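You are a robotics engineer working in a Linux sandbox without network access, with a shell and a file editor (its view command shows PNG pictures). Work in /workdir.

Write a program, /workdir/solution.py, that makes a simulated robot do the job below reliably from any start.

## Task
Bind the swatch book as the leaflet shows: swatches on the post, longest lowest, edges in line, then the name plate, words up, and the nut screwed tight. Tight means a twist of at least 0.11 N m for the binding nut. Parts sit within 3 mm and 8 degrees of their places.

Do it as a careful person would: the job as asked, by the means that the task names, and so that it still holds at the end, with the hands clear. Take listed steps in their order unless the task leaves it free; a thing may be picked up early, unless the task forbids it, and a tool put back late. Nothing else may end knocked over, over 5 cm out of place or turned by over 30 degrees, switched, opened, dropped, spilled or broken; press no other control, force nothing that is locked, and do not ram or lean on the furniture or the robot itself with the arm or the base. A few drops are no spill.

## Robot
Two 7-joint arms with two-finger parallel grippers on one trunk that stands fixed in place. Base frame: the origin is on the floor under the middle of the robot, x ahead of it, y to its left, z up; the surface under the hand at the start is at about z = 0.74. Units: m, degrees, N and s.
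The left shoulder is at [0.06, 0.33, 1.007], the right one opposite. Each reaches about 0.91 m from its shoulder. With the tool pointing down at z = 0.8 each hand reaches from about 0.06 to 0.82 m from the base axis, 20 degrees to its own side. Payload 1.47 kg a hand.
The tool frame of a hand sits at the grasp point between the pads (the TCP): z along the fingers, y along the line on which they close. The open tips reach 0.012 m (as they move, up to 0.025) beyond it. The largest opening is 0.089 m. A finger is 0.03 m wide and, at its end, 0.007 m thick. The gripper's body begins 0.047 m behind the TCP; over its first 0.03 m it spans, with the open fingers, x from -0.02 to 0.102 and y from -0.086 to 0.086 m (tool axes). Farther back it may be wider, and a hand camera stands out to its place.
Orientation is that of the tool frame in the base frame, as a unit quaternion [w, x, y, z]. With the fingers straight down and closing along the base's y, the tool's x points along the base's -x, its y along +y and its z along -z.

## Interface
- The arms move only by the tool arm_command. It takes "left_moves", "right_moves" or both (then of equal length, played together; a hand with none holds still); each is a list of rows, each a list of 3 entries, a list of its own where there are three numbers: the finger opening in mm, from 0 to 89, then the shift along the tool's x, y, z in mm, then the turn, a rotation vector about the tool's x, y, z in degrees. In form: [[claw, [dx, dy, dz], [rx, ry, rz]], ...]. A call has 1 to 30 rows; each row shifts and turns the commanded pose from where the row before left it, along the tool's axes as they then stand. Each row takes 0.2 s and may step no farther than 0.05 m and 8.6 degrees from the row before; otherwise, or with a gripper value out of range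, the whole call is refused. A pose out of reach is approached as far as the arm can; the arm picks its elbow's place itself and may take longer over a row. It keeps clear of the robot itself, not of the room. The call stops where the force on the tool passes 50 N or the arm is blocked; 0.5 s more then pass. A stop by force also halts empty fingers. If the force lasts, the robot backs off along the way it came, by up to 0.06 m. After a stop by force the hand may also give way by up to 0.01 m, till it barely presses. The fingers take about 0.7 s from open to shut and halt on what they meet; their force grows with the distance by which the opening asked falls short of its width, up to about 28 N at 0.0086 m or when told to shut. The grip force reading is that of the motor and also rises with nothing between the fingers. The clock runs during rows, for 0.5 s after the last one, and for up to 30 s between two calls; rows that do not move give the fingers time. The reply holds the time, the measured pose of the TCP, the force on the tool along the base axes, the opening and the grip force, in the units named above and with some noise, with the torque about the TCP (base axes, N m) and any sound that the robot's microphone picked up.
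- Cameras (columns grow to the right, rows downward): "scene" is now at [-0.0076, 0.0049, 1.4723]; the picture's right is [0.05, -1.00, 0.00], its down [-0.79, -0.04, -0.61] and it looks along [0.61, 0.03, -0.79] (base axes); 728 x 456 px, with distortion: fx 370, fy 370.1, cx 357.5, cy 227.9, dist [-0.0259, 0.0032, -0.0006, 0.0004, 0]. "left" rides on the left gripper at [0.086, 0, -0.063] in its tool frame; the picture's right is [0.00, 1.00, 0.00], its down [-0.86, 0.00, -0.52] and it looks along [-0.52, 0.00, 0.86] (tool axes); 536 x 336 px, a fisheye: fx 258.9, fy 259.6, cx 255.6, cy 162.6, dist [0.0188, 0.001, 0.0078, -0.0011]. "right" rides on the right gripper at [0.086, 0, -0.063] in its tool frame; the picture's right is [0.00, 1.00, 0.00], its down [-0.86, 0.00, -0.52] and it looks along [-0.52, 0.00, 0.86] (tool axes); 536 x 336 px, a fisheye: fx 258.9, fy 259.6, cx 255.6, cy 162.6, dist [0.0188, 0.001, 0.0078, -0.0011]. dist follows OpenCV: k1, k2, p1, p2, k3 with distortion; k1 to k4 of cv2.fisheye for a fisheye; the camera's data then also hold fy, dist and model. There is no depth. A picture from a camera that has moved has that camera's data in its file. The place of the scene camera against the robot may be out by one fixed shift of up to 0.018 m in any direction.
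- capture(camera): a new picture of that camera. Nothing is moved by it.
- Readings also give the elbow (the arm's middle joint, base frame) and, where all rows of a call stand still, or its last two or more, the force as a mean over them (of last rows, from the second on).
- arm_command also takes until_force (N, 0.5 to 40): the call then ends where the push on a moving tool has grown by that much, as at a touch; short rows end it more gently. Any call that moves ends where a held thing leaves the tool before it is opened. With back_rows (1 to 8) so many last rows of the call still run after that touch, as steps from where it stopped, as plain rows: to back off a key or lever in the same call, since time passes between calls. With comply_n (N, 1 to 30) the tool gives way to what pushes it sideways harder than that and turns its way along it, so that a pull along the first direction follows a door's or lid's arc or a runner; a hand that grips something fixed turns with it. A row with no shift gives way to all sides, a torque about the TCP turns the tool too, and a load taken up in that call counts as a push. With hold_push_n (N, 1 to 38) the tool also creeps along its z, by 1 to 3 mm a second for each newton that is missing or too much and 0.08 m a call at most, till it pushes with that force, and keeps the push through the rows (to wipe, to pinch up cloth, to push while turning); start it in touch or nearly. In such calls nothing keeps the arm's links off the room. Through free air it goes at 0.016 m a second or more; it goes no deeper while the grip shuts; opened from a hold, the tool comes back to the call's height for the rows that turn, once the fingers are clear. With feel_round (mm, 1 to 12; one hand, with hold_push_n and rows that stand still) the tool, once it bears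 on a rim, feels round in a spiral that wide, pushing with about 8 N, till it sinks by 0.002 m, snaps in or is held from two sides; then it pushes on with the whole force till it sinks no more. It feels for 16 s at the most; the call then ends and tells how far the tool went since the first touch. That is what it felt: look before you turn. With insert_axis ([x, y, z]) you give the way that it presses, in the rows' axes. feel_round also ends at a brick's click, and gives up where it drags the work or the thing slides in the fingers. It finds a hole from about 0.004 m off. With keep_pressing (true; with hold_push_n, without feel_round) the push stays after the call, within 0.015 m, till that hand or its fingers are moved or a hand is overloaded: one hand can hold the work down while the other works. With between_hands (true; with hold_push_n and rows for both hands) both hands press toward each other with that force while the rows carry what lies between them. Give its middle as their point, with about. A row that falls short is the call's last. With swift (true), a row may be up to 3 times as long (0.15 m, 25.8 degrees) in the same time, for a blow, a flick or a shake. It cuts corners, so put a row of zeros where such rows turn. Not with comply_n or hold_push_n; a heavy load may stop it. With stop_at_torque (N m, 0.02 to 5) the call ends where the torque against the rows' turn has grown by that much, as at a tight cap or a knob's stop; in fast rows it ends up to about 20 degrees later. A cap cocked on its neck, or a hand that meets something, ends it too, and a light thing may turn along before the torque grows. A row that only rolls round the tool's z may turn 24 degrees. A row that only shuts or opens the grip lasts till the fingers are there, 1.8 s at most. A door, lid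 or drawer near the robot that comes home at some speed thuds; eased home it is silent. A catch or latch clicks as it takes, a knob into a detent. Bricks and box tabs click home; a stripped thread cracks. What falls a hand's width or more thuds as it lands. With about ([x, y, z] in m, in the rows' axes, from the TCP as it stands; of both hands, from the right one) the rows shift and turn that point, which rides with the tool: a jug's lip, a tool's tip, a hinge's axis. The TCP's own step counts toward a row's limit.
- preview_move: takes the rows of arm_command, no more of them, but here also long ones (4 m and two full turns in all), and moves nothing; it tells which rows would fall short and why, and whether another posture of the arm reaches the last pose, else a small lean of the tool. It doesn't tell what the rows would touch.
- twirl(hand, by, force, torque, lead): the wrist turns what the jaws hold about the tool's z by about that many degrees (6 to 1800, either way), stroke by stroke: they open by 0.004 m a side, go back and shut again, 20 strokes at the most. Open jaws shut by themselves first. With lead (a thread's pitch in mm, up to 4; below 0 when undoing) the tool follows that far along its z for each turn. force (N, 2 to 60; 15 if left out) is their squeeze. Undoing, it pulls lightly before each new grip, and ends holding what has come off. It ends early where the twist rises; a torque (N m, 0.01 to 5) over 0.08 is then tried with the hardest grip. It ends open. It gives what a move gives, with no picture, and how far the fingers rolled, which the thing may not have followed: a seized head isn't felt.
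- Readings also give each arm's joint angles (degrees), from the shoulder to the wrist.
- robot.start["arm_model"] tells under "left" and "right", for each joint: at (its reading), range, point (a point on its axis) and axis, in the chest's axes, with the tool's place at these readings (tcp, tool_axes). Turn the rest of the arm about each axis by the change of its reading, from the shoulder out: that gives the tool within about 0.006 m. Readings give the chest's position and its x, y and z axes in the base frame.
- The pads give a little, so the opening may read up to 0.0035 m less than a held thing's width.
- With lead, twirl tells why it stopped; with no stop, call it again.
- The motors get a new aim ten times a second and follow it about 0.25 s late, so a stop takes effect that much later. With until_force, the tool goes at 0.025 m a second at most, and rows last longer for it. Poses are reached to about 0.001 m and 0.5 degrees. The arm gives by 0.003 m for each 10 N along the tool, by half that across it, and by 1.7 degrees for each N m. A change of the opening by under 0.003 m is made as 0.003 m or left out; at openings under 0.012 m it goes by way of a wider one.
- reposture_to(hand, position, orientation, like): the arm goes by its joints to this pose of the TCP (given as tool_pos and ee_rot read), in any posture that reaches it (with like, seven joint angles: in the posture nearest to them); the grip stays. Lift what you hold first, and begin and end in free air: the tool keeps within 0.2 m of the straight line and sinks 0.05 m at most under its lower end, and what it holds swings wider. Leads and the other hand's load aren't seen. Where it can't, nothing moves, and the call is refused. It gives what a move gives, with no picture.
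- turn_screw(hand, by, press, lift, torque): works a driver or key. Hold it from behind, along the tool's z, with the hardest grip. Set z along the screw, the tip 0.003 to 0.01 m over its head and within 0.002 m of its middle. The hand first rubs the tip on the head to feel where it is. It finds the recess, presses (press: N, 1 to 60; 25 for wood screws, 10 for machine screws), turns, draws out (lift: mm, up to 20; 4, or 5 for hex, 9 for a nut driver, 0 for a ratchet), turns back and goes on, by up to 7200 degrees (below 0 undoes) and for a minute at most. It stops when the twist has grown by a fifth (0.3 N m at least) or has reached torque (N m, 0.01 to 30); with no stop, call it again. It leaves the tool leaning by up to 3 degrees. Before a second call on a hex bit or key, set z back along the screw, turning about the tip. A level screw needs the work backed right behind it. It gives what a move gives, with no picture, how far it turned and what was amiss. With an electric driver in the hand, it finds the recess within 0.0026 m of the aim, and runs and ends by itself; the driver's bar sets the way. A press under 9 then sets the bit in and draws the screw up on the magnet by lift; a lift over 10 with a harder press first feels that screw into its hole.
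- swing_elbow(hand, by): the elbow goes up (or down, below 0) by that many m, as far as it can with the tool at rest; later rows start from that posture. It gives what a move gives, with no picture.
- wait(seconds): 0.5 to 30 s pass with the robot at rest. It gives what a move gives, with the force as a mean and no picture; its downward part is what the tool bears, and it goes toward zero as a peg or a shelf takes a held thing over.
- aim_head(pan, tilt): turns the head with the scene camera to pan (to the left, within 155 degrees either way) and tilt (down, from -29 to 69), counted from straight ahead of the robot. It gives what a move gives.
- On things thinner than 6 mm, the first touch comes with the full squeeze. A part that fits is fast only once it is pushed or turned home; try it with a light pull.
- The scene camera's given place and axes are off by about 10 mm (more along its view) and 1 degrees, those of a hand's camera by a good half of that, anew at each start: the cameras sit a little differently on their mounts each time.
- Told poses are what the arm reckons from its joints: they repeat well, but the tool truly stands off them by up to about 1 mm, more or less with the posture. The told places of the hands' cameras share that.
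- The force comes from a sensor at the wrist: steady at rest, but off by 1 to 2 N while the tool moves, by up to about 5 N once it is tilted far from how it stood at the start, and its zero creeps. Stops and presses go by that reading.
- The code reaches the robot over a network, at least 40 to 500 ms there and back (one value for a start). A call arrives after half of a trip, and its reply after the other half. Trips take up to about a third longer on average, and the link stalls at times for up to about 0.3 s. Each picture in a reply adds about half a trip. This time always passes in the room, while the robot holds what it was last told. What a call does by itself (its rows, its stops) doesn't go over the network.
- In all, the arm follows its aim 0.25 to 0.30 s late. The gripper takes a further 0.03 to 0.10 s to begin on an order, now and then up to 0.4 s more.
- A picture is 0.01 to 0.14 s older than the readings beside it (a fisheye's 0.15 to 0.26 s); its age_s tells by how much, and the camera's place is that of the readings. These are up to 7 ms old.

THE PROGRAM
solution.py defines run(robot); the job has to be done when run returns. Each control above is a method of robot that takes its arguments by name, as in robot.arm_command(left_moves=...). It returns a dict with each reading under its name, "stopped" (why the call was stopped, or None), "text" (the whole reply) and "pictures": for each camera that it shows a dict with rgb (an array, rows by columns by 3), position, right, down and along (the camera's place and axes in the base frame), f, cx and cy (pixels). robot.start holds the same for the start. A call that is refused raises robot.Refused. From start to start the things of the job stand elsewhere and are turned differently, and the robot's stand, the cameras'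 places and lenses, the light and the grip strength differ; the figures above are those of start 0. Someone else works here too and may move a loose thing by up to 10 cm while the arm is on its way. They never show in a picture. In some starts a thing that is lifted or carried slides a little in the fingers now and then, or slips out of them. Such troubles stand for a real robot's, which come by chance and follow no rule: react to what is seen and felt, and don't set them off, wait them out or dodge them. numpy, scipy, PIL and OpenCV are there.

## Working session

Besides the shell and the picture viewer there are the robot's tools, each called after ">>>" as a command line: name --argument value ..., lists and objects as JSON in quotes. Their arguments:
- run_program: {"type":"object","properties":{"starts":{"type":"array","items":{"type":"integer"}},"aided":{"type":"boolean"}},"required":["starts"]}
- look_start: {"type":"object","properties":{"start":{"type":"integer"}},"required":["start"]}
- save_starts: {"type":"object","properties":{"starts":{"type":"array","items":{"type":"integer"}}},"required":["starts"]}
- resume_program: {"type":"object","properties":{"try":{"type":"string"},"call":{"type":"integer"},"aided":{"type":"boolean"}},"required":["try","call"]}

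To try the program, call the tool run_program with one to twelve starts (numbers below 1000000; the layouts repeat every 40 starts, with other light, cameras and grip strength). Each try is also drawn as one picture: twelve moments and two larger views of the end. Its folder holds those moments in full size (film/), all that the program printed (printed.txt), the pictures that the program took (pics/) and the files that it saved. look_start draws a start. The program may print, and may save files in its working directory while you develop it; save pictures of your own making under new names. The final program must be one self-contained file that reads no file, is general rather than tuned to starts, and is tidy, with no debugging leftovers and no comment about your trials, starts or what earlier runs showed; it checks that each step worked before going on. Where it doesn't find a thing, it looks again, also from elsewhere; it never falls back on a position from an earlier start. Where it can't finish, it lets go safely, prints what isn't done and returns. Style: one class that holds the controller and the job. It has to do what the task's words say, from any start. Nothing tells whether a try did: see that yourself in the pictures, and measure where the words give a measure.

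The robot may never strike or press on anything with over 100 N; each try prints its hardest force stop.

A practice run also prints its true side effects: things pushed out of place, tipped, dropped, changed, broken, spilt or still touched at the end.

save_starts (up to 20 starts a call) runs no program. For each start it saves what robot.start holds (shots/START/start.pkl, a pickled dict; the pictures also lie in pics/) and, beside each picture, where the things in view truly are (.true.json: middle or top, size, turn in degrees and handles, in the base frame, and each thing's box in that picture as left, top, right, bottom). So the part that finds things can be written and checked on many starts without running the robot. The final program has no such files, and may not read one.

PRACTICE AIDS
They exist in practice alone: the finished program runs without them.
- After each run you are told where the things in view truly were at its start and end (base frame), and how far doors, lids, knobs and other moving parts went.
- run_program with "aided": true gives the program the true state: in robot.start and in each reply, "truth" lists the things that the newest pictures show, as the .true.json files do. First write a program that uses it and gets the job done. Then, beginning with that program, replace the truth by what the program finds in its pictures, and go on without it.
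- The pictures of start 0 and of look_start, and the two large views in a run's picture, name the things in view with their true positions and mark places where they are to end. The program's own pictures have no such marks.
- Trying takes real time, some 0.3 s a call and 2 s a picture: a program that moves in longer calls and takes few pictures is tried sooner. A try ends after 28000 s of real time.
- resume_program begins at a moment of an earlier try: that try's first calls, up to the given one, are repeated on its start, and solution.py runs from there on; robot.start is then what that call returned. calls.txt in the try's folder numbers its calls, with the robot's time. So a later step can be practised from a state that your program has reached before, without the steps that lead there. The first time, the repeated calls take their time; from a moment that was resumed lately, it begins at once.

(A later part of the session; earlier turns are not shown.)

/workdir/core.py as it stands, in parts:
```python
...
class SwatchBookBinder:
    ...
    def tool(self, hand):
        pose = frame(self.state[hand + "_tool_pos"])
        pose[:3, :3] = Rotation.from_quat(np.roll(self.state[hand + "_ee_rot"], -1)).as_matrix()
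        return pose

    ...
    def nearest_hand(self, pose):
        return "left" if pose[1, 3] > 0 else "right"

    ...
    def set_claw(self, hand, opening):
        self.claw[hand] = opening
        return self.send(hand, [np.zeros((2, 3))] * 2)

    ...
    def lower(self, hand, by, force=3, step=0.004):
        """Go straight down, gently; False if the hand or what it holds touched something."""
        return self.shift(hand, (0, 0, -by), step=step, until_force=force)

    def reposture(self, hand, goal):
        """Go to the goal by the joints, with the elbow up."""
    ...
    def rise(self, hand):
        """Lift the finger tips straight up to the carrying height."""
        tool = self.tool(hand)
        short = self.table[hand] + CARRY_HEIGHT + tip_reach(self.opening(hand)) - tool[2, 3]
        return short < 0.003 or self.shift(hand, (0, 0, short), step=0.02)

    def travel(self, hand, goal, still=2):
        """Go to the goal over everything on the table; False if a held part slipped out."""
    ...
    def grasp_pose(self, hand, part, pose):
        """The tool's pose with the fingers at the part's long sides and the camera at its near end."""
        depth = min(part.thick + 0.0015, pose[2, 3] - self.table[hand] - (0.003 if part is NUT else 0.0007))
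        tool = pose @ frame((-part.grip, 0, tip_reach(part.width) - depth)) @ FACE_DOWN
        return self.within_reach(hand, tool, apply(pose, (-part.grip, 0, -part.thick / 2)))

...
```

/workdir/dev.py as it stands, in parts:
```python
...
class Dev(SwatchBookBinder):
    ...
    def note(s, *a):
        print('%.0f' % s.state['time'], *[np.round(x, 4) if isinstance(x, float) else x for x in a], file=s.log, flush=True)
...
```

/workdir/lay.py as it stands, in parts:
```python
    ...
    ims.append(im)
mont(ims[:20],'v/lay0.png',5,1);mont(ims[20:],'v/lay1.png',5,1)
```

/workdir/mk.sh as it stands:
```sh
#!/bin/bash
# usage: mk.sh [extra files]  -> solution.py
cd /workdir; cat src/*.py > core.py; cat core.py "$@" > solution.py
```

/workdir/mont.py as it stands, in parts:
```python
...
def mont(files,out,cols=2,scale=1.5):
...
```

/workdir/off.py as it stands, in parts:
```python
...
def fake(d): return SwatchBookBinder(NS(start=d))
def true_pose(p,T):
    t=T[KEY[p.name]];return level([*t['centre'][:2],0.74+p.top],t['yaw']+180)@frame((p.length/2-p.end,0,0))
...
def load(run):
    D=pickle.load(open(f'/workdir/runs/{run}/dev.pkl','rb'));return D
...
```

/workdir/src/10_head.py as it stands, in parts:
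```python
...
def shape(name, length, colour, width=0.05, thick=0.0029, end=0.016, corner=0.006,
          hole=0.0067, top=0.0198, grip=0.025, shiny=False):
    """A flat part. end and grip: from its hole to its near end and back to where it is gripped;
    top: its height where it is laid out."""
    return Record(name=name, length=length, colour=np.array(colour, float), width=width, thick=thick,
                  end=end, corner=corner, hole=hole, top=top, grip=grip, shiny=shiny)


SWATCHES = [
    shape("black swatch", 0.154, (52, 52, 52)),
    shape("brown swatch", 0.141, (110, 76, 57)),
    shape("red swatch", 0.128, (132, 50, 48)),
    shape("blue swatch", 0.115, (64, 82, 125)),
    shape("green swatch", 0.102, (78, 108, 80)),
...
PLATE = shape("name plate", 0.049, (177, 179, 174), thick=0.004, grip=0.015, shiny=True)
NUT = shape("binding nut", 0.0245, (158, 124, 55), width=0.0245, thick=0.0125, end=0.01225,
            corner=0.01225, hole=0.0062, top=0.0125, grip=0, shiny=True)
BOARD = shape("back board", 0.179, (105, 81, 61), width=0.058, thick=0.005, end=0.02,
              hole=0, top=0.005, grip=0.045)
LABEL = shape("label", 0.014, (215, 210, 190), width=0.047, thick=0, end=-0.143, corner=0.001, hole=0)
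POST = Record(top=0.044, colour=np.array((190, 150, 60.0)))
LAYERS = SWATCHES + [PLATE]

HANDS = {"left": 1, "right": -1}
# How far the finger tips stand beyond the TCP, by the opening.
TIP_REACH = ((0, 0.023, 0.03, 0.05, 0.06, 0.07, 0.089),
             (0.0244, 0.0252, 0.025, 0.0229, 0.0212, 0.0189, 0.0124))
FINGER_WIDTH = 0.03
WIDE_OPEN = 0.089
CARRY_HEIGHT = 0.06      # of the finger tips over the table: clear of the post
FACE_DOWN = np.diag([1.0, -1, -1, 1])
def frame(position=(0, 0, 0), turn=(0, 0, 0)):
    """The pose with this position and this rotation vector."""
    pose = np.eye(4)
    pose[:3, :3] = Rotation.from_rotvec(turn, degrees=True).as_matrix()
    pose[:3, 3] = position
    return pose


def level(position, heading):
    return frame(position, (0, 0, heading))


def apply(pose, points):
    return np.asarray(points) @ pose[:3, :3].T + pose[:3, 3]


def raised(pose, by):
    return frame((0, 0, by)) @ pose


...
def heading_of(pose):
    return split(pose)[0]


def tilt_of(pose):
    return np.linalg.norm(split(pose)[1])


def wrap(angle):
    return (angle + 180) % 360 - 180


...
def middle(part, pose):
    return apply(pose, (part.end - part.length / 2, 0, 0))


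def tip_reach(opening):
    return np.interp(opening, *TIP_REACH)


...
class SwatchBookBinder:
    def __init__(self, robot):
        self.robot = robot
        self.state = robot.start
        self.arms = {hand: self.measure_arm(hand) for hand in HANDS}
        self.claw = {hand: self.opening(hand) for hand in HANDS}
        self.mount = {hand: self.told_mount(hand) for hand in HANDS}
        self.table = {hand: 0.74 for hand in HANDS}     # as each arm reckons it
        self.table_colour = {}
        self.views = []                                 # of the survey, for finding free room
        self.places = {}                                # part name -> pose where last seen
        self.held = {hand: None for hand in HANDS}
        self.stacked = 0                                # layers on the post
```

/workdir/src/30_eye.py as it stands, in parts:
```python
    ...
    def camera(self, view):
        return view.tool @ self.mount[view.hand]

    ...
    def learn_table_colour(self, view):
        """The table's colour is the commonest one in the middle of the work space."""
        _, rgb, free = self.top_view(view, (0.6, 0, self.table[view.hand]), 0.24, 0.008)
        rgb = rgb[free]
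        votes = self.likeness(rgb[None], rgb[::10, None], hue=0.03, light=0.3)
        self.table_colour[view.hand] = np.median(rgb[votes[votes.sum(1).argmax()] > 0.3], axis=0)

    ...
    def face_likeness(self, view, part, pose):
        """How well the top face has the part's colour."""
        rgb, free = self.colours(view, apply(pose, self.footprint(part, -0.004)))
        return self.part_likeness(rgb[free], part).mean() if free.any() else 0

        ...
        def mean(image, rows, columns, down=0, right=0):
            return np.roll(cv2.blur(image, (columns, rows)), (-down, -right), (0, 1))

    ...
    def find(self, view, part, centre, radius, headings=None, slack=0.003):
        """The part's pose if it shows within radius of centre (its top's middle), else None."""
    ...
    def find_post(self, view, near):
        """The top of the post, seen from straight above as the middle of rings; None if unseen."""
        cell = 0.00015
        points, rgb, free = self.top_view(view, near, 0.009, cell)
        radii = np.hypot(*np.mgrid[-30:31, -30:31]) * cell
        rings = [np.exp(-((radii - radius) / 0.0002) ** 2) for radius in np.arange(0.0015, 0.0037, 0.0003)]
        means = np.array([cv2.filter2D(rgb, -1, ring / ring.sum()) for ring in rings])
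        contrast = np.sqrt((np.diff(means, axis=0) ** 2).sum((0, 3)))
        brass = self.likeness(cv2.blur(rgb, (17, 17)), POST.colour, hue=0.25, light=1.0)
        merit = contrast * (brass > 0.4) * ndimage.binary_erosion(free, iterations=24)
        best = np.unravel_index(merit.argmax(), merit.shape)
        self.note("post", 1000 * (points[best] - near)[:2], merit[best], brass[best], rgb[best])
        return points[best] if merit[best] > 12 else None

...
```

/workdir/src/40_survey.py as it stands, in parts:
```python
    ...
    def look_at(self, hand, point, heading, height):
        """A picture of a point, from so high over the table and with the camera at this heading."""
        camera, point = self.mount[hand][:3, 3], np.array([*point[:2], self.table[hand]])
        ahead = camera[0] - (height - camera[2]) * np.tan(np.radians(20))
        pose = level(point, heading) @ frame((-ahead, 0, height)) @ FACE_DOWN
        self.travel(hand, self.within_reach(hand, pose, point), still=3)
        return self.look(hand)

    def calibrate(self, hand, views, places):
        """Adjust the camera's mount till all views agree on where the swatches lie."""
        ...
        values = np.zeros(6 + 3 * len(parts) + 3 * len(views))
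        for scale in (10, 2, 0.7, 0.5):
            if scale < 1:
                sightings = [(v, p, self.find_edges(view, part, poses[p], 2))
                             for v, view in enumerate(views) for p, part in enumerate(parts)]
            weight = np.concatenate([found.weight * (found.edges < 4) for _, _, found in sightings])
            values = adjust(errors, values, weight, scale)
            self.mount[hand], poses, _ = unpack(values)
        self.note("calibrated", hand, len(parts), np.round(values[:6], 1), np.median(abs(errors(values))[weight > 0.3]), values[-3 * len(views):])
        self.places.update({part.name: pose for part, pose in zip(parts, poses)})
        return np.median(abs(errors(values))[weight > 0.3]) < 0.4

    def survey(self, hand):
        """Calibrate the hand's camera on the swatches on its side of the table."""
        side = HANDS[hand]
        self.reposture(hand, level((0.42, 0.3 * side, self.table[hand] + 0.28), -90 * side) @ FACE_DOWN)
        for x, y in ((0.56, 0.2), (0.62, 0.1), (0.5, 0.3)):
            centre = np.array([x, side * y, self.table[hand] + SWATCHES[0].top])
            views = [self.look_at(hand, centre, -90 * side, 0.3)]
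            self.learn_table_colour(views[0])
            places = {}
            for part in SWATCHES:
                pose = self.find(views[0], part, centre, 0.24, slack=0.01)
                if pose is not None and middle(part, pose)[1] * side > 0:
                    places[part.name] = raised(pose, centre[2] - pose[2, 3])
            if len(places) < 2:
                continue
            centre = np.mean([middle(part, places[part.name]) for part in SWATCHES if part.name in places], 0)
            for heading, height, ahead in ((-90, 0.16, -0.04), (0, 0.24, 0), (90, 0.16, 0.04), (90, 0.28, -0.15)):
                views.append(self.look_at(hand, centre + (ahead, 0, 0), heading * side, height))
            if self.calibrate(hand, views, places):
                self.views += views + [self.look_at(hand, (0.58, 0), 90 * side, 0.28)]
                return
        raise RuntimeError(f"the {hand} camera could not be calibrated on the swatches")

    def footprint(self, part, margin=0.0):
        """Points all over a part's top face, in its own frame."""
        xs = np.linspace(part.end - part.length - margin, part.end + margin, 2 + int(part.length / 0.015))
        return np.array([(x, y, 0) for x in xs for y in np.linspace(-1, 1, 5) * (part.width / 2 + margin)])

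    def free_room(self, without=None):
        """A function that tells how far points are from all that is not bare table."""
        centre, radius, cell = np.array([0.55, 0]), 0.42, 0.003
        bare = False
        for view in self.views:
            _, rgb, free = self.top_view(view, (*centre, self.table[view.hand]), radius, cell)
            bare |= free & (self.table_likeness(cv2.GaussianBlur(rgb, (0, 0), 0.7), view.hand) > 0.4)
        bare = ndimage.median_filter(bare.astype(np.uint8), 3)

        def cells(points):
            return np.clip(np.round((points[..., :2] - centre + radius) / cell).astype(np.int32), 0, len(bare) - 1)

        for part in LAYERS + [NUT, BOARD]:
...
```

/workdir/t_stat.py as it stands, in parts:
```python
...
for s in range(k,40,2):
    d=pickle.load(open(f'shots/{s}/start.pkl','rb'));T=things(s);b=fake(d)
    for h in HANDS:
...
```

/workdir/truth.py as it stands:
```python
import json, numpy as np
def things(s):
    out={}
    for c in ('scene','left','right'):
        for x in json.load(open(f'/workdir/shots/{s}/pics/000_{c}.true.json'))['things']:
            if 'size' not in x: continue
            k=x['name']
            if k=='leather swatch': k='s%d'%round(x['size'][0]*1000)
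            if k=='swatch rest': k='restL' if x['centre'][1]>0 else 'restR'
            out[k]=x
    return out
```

View /workdir/v/a.png

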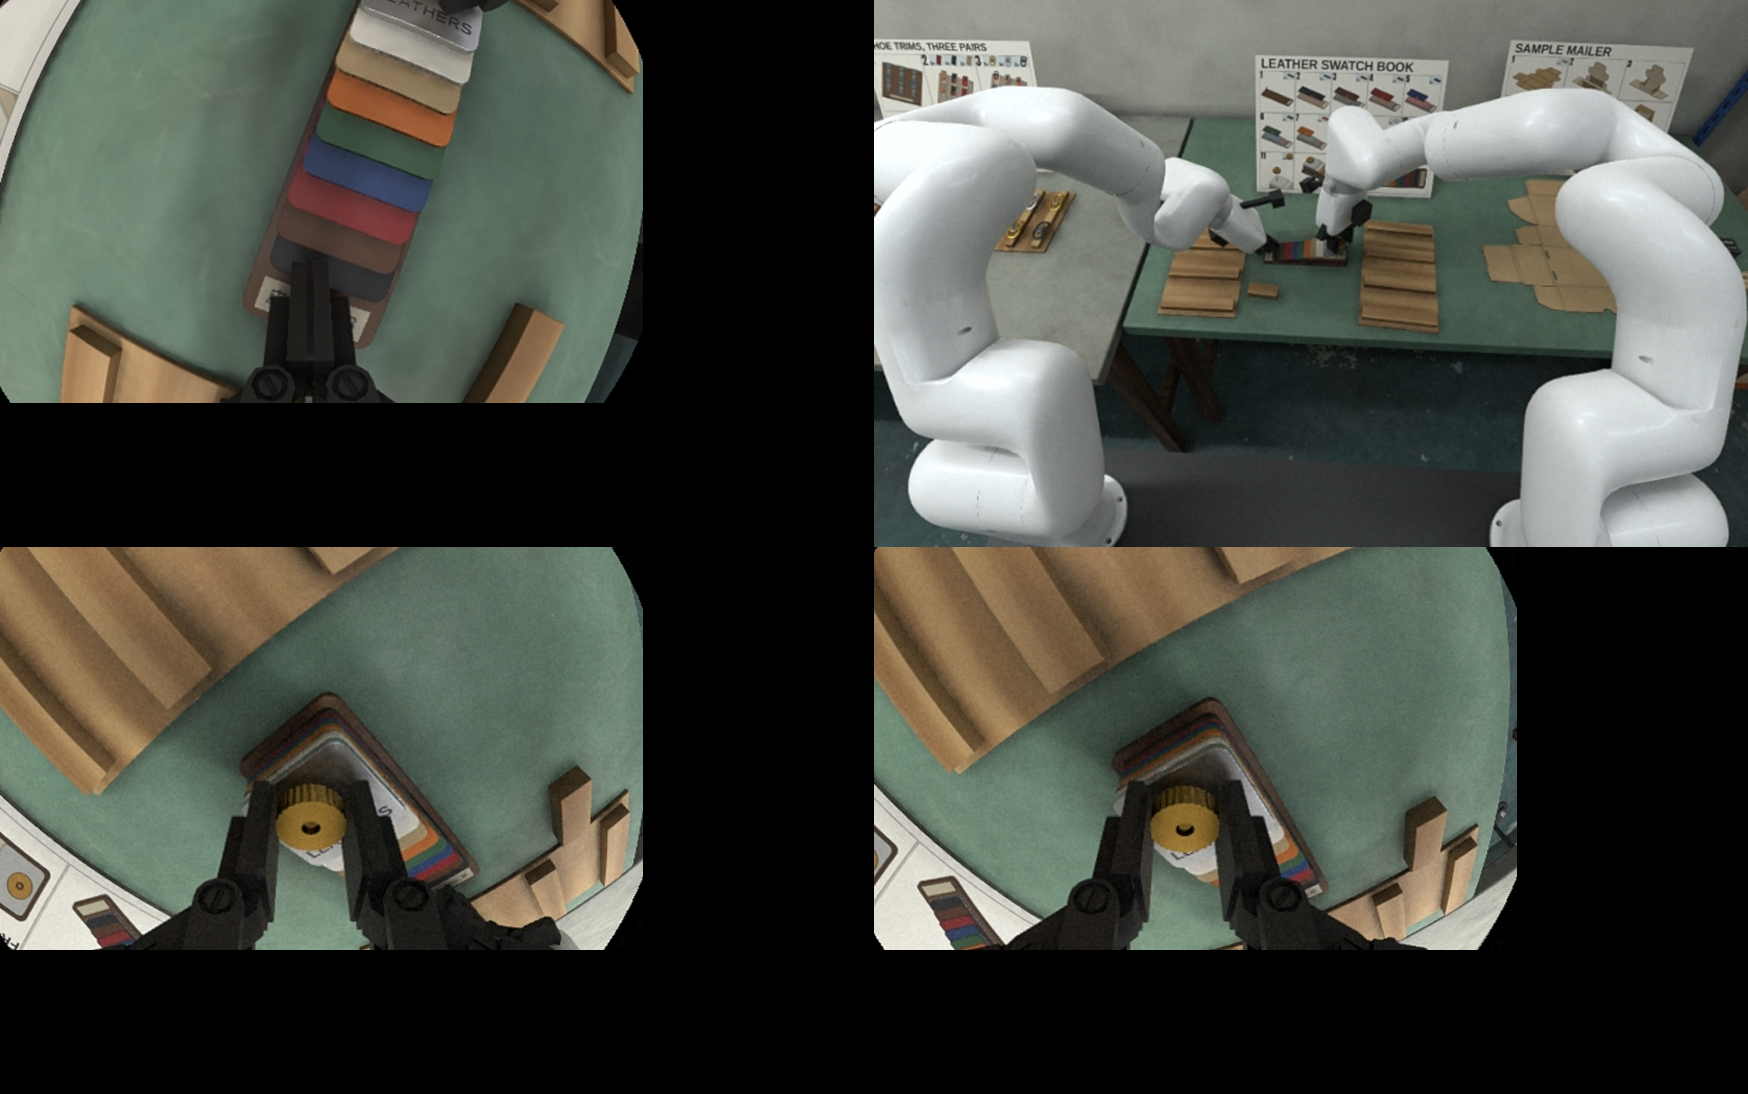

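```bash
cd /workdir && python3 - <<'E'
import re
h=open('src/10_head.py').read()
h=h.replace('''thick=0.0125, end=0.01225,
            corner=0.01225, hole=0.0062, top=0.0125''','''thick=0.0127, end=0.01225,
            corner=0.01225, hole=0.0062, top=0.0127''')
h=h.replace('''POST = Record(top=0.044, colour=np.array((190, 150, 60.0)))
''','''POST = Record(top=0.044, pitch=0.001, colour=np.array((190, 150, 60.0)))
REST = shape("share of a swatch rest", 0.157, (0, 0, 0), width=0.08, end=0.0785)
''')
h=h.replace('''LAYERS = SWATCHES + [PLATE]
''','''LAYERS = SWATCHES + [PLATE]
PARTS = LAYERS + [NUT, BOARD]
TIGHT = 0.11             # N m
''')
h=h.replace('''        self.views = []                                 # of the survey, for finding free room
''','''        self.fixtures = []                              # outlines of the rests and the block
        self.area = None                                # outline of the table's part that is in use
''')
h=h.replace('''FINGER_WIDTH = 0.03
''','')
h=h.replace('''def tip_reach(opening):''','''def footprint(part, margin=0.0):
    """Points all over a part's top face, in its own frame."""
    xs = np.linspace(part.end - part.length - margin, part.end + margin, 2 + int(part.length / 0.015))
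    return np.array([(x, y, 0) for x in xs for y in np.linspace(-1, 1, 5) * (part.width / 2 + margin)])


def finger_room(part, grip):
    """Points that the open fingers cover beside a part, so far behind its hole."""
    return np.array([(x - grip, side * (part.width / 2 + y), 0)
                     for x in (-0.015, 0, 0.015) for y in (0.007, 0.015) for side in (1, -1)])


def tip_reach(opening):''')
open('src/10_head.py','w').write(h)
e=open('src/30_eye.py').read()
e=e.replace('self.footprint(','footprint(')
e=e.replace('''rgb[best])
        return points[best]''','''rgb[best])  #D
        return points[best]''')
open('src/30_eye.py','w').write(e)
s=open('src/40_survey.py').read()
s=s[:s.index('    def survey(self, hand):')]
s=s.replace('''values[-3 * len(views):])
''','''values[-3 * len(views):])  #D
''')
s=s.replace('''        self.places.update({part.name: pose for part, pose in zip(parts, poses)})
''','')
s+='''    def survey(self, hand):
        """Calibrate the hand's camera on the swatches on its side; returns the views taken."""
        side = HANDS[hand]
        self.reposture(hand, level((0.42, 0.3 * side, self.table[hand] + 0.28), -90 * side) @ FACE_DOWN)
        for x, y in ((0.56, 0.2), (0.62, 0.1), (0.5, 0.3), (0.56, 0.2)):
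            centre = np.array([x, side * y, self.table[hand] + SWATCHES[0].top])
            views = [self.look_at(hand, centre, -90 * side, 0.3)]
            self.learn_table_colour(views[0])
            places = {}
            for part in SWATCHES:
                pose = self.find(views[0], part, centre, 0.24, slack=0.01)
                if pose is not None and middle(part, pose)[1] * side > 0:
                    places[part.name] = raised(pose, centre[2] - pose[2, 3])
            if len(places) < 2:
                continue
            centre = np.mean([middle(part, places[part.name]) for part in SWATCHES if part.name in places], 0)
            for heading, height, ahead in ((-90, 0.16, -0.04), (0, 0.24, 0), (90, 0.16, 0.04), (90, 0.28, -0.15)):
                views.append(self.look_at(hand, centre + (ahead, 0, 0), heading * side, height))
            if self.calibrate(hand, views, places):
                return views + [self.look_at(hand, (0.58, 0), 90 * side, 0.28)]
        raise RuntimeError(f"the {hand} camera could not be calibrated on the swatches")

    def spot(self, view, part, centre=(0.58, 0), radius=0.38, height=None):
        """Look for a part that lies so high over the table, and note its place if it shows."""
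        centre = np.array([*centre[:2], self.table[view.hand] + (height or part.top)])
        pose = self.find(view, part, centre, radius)
        if pose is not None:
            self.places[part.name] = pose
        return pose is not None

    def locate(self, part):
        """Look for a part, first round its last place and then all over the work space."""
        last = [middle(part, self.places[part.name])] if part.name in self.places else []
        grid = [(x, y, 0) for x in (0.5, 0.68) for y in (0.1, 0.3, -0.3, -0.1)]
        heights = sorted({part.top, part.thick, part.thick + 0.008}, key=lambda height: height != part.top)
        for heading, height in ((90, 0.24), (0, 0.18)):
            for point in last + sorted(grid, key=lambda point: np.linalg.norm(point - last[0]) if last else 0):
                hand = self.nearest_hand(frame(point))
                view = self.look_at(hand, point, heading * HANDS[hand], height)
                if any(self.spot(view, part, point, 0.18, over) for over in heights):
                    self.note("located", part.name, self.places[part.name][:3, 3], heading_of(self.places[part.name]))  #D
                    return
        raise RuntimeError(f"the {part.name} is nowhere to be seen")

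    def take_stock(self):
        """Calibrate both hands, find all parts and map the work space."""
        views = [view for hand in HANDS for view in self.survey(hand)]
        for part in PARTS:
            nearest_first = sorted(views, key=lambda view: view.tool[2, 3])
            if not any(self.spot(view, part) for view in nearest_first):
                self.locate(part)
        self.map_work_space()
        for hand in HANDS:
            self.feel_table(hand)

    def map_work_space(self):
        """Note where the rests and the plate's block stand, and the area that the job takes up."""
        for part in SWATCHES:
            pose = self.places[part.name]
            self.fixtures.append(apply(level(middle(part, pose), heading_of(pose)), footprint(REST)))
        self.fixtures.append(apply(self.places[PLATE.name], footprint(PLATE, 0.006)))
        self.area = np.vstack([apply(self.places[part.name], footprint(part, 0.015)) for part in PARTS])

    def free_room(self, without=None):
        """A function that tells how far points are from the things and the work space's rim."""
        corner, cell = np.array([0.1, -0.6]), 0.002
        bare = np.zeros((450, 600), np.uint8)

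        def cells(points):
            return np.clip(np.round((points[..., :2] - corner) / cell), 0, np.subtract(bare.shape, 1)).astype(np.int32)

        def paint(points, value):
            cv2.fillConvexPoly(bare, cv2.convexHull(cells(points)[:, ::-1].copy()), value)

        if without in (None, BOARD):
            paint(self.area, 1)
        else:
            bare[:] = 1
        for outline in self.fixtures:
            paint(outline, 0)
        for part in PARTS[self.stacked:]:
            if part is not without:
                paint(apply(self.places[part.name], footprint(part)), 0)
        distance = (ndimage.distance_transform_edt(bare) - ndimage.distance_transform_edt(1 - bare)) * cell
        return lambda points: distance[tuple(np.moveaxis(cells(points), -1, 0))]

    @staticmethod
    def spots():
        """A grid over the part of the table that both hands reach."""
        return np.array([(x, y, 0) for x in np.arange(0.3, 0.7, 0.005) for y in np.arange(-0.25, 0.25, 0.005)])

    def feel_table(self, hand):
        """Touch the bare table to learn its height, and with it that of the camera."""
        spots, reach = self.spots(), tip_reach(0.02)
        merit = np.minimum(self.free_room()(spots), 0.04) - 0.03 * np.linalg.norm(spots - (0.52, 0, 0), axis=1)
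        self.set_claw(hand, 0.02)
        for _ in range(4):
            spot = spots[merit.argmax()]
            self.travel(hand, level(spot + (0, 0, self.table[hand] + reach + 0.025), 0) @ FACE_DOWN)
            touched = not self.lower(hand, 0.04, step=0.002)
            higher = self.tool(hand)[2, 3] - reach - self.table[hand]
            self.note("table", hand, higher, self.state[hand + "_contact_force"], spot)  #D
            self.rise(hand)
            if touched and abs(higher) < 0.003:
                self.table[hand] += higher
                self.mount[hand] = frame((0, 0, -higher)) @ self.mount[hand]
                self.set_claw(hand, WIDE_OPEN)
                return
            merit[np.linalg.norm(spots - spot, axis=1) < 0.06] = -1
        raise RuntimeError(f"the {hand} hand did not feel the table")

    def book_margin(self, posts, heading, room):
        """The least room or reach to spare for the work on a board with its post at these points."""
        def at(points):
            return posts[:, None] + apply(level((0, 0, 0), heading), points)

        margins = [room(at(footprint(BOARD))).min(1) - 0.002,
                   room(at(np.vstack([finger_room(BOARD, 0.015), finger_room(BOARD, 0.045)]))).min(1),
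                   self.area[:, 0].max() - 0.065 - posts[:, 0]]     # the leaflet stands behind
        for hand, arm in self.arms.items():
            spans = at([(0, 0, 0), (-0.06, 0, 0)])[..., :2] - arm.shoulder[:2]
            bearings = np.degrees(np.arctan2(spans[:, 0, 1], spans[:, 0, 0]))
            margins += [0.69 - np.linalg.norm(spans, axis=2).max(1), (160 - abs(wrap(heading - bearings))) / 1000]
        return np.min(margins, axis=0)

    def better_place(self):
        """A pose for the board at which both hands can work on it; None if it lies well enough."""
        book, spots, room = self.places[BOARD.name], self.spots(), self.free_room(without=BOARD)
        now = self.book_margin(book[None, :3, 3], heading_of(book), room)[0]
        options = []
        for turn in range(-180, 180, 10):
            margins = self.book_margin(spots, heading_of(book) + turn, room)
            merit = np.minimum(margins, 0.025) - 0.01 * np.linalg.norm(spots[:, :2] - (0.5, 0), axis=1)
            best = merit.argmax()
            options.append((merit[best] - 4e-5 * abs(turn), margins[best], turn, spots[best]))
        _, margin, turn, spot = max(options, key=lambda option: option[0])
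        self.note("margin", now, margin, turn, spot)  #D
        if now >= 0 or margin < now + 0.008:
            return None
        return level(spot + (0, 0, book[2, 3]), heading_of(book) + turn)
'''
open('src/40_survey.py','w').write(s)
E
cat > t_place.py <<'E'
from off import *
import time
ims=[];k=400
def px(p): return int((0.45-p[1])*k),int((0.92-p[0])*k)
for s in range(40):
    d=pickle.load(open(f'shots/{s}/start.pkl','rb'));b=fake(d);T=things(s);out=[]
    b.note=lambda *a:out.append(a)
    for p in PARTS: b.places[p.name]=true_pose(p,T)
    b.map_work_space();t=time.time();g=b.better_place()
    leans=[]
    for p in SWATCHES:
        h=b.nearest_hand(b.places[p.name]);leans.append(tilt_of(b.grasp_pose(h,p,b.places[p.name])@FACE_DOWN))
    print(s,'now %.3f new %.3f turn %d'%out[0][1:4],out[0][4][:2],'move' if g is not None else 'stay','lean',np.round(max(leans),1),'tilts',[t['tilt'] for t in T.values() if t.get('tilt')], 'leaflet',T.get('leaflet',{}).get('centre'),'far %.3f'%(b.area[:,0].max()-.015),'%.1fs'%(time.time()-t))
    im=np.full((int(.66*k),int(.9*k),3),255,np.uint8)
    def poly(P,c): cv2.polylines(im,[cv2.convexHull(np.array([px(p) for p in P]))],True,c,1)
    for o in b.fixtures: poly(o,(100,100,100))
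    poly(b.area,(200,200,0));poly(apply(b.places[NUT.name],footprint(NUT)),(255,0,0))
    for P,c in((b.places[BOARD.name],(0,0,255)),(g,(0,170,0))):
        if P is not None: poly(apply(P,footprint(BOARD)),c);cv2.circle(im,px(P[:3,3]),3,c,-1)
    cv2.putText(im,str(s),(3,18),0,.6,(0,0,0),2);ims.append(im)
mont(ims,'v/lay0.png',8,.7)
E
export OMP_NUM_THREADS=1 OPENBLAS_NUM_THREADS=1; ./mk.sh; python3 t_place.py
```

```text
0 now 0.029 new 0.026 turn 0 [ 0.58 -0.04] stay lean 0.0 tilts [] leaflet None far 0.702 1.2s
1 now -0.046 new 0.014 turn 30 [0.62 0.03] move lean 0.0 tilts [] leaflet None far 0.768 1.1s
2 now -0.060 new 0.028 turn -160 [0.61 0.03] move lean 0.0 tilts [] leaflet None far 0.772 1.2s
3 now -0.136 new 0.006 turn 0 [0.63 0.06] move lean 5.5 tilts [] leaflet None far 0.811 1.2s
4 now -0.009 new 0.026 turn 0 [ 0.53 -0.05] move lean 0.0 tilts [] leaflet None far 0.654 1.1s
5 now -0.115 new 0.025 turn -140 [ 0.62 -0.03] move lean 6.0 tilts [] leaflet None far 0.817 1.2s
6 now -0.001 new 0.025 turn 140 [0.62 0.01] move lean 0.0 tilts [] leaflet None far 0.770 1.2s
7 now -0.065 new 0.023 turn -50 [0.64 0.  ] move lean 0.0 tilts [] leaflet None far 0.784 1.2s
8 now -0.063 new 0.018 turn -60 [0.65 0.  ] move lean 2.5 tilts [] leaflet None far 0.810 1.2s
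9 now -0.047 new 0.017 turn 70 [0.57 0.04] move lean 0.0 tilts [] leaflet None far 0.755 1.2s
10 now -0.017 new 0.021 turn -10 [0.62 0.02] move lean 3.5 tilts [] leaflet None far 0.820 1.2s
11 now -0.011 new 0.025 turn 20 [0.62 0.04] move lean 0.0 tilts [] leaflet None far 0.709 1.2s
12 now -0.015 new 0.026 turn -40 [0.57 0.03] move lean 0.0 tilts [] leaflet None far 0.770 1.2s
13 now -0.016 new 0.026 turn 110 [ 0.62 -0.03] move lean 0.0 tilts [] leaflet None far 0.773 1.2s
14 now -0.025 new 0.025 turn 10 [ 0.59 -0.06] move lean 0.0 tilts [] leaflet None far 0.719 1.2s
15 now -0.082 new 0.028 turn 110 [ 0.62 -0.01] move lean 0.0 tilts [] leaflet None far 0.768 1.2s
16 now -0.074 new 0.020 turn 40 [0.62 0.01] move lean 0.0 tilts [] leaflet None far 0.782 1.2s
17 now -0.019 new 0.026 turn -110 [0.57 0.  ] move lean 0.0 tilts [] leaflet None far 0.706 1.2s
18 now -0.111 new 0.018 turn -160 [0.62 0.  ] move lean 0.0 tilts [] leaflet None far 0.755 1.2s
19 now -0.012 new 0.027 turn 0 [0.59 0.04] move lean 0.0 tilts [] leaflet None far 0.762 1.2s
20 now 0.009 new 0.028 turn -170 [ 0.58 -0.02] stay lean 0.0 tilts [] leaflet None far 0.726 1.2s
21 now -0.004 new 0.025 turn -160 [0.58 0.09] move lean 0.0 tilts [] leaflet None far 0.717 1.1s
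22 now -0.031 new 0.016 turn 80 [ 0.49 -0.09] move lean 0.0 tilts [] leaflet None far 0.770 1.1s
23 now -0.010 new 0.017 turn -10 [ 0.47 -0.12] move lean 0.0 tilts [] leaflet None far 0.769 1.2s
24 now -0.003 new 0.025 turn -50 [0.54 0.13] move lean 0.0 tilts [] leaflet None far 0.658 1.2s
25 now -0.041 new 0.006 turn 10 [ 0.61 -0.01] move lean 0.0 tilts [] leaflet None far 0.805 1.2s
26 now -0.042 new 0.025 turn -150 [0.63 0.02] move lean 0.0 tilts [] leaflet None far 0.738 1.2s
27 now -0.009 new 0.008 turn -10 [ 0.58 -0.  ] move lean 0.0 tilts [] leaflet None far 0.770 1.2s
28 now -0.003 new 0.026 turn 60 [ 0.56 -0.06] move lean 0.0 tilts [] leaflet None far 0.718 1.2s
29 now -0.020 new 0.025 turn -20 [ 0.52 -0.15] move lean 0.0 tilts [] leaflet None far 0.674 1.2s
30 now -0.116 new 0.022 turn 40 [ 0.55 -0.11] move lean 0.0 tilts [] leaflet None far 0.828 1.2s
31 now -0.027 new 0.025 turn -170 [0.6  0.06] move lean 0.0 tilts [] leaflet None far 0.773 1.2s
32 now -0.063 new 0.026 turn -20 [ 0.59 -0.07] move lean 0.0 tilts [] leaflet None far 0.793 1.2s
33 now -0.068 new 0.026 turn -50 [ 0.63 -0.01] move lean 0.0 tilts [] leaflet None far 0.736 1.2s
34 now -0.004 new 0.024 turn 0 [0.57 0.01] move lean 0.0 tilts [] leaflet None far 0.658 1.2s
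35 now -0.024 new 0.008 turn 10 [0.59 0.02] move lean 8.5 tilts [] leaflet None far 0.823 1.2s
36 now -0.045 new 0.016 turn -50 [ 0.62 -0.04] move lean 1.5 tilts [] leaflet None far 0.815 1.2s
37 now -0.028 new 0.026 turn 80 [ 0.61 -0.03] move lean 0.0 tilts [] leaflet None far 0.747 1.1s
38 now -0.008 new 0.025 turn 0 [0.56 0.07] move lean 0.0 tilts [] leaflet None far 0.679 1.2s
39 now -0.062 new 0.025 turn -80 [ 0.58 -0.03] move lean 0.0 tilts [] leaflet None far 0.772 1.2s
```

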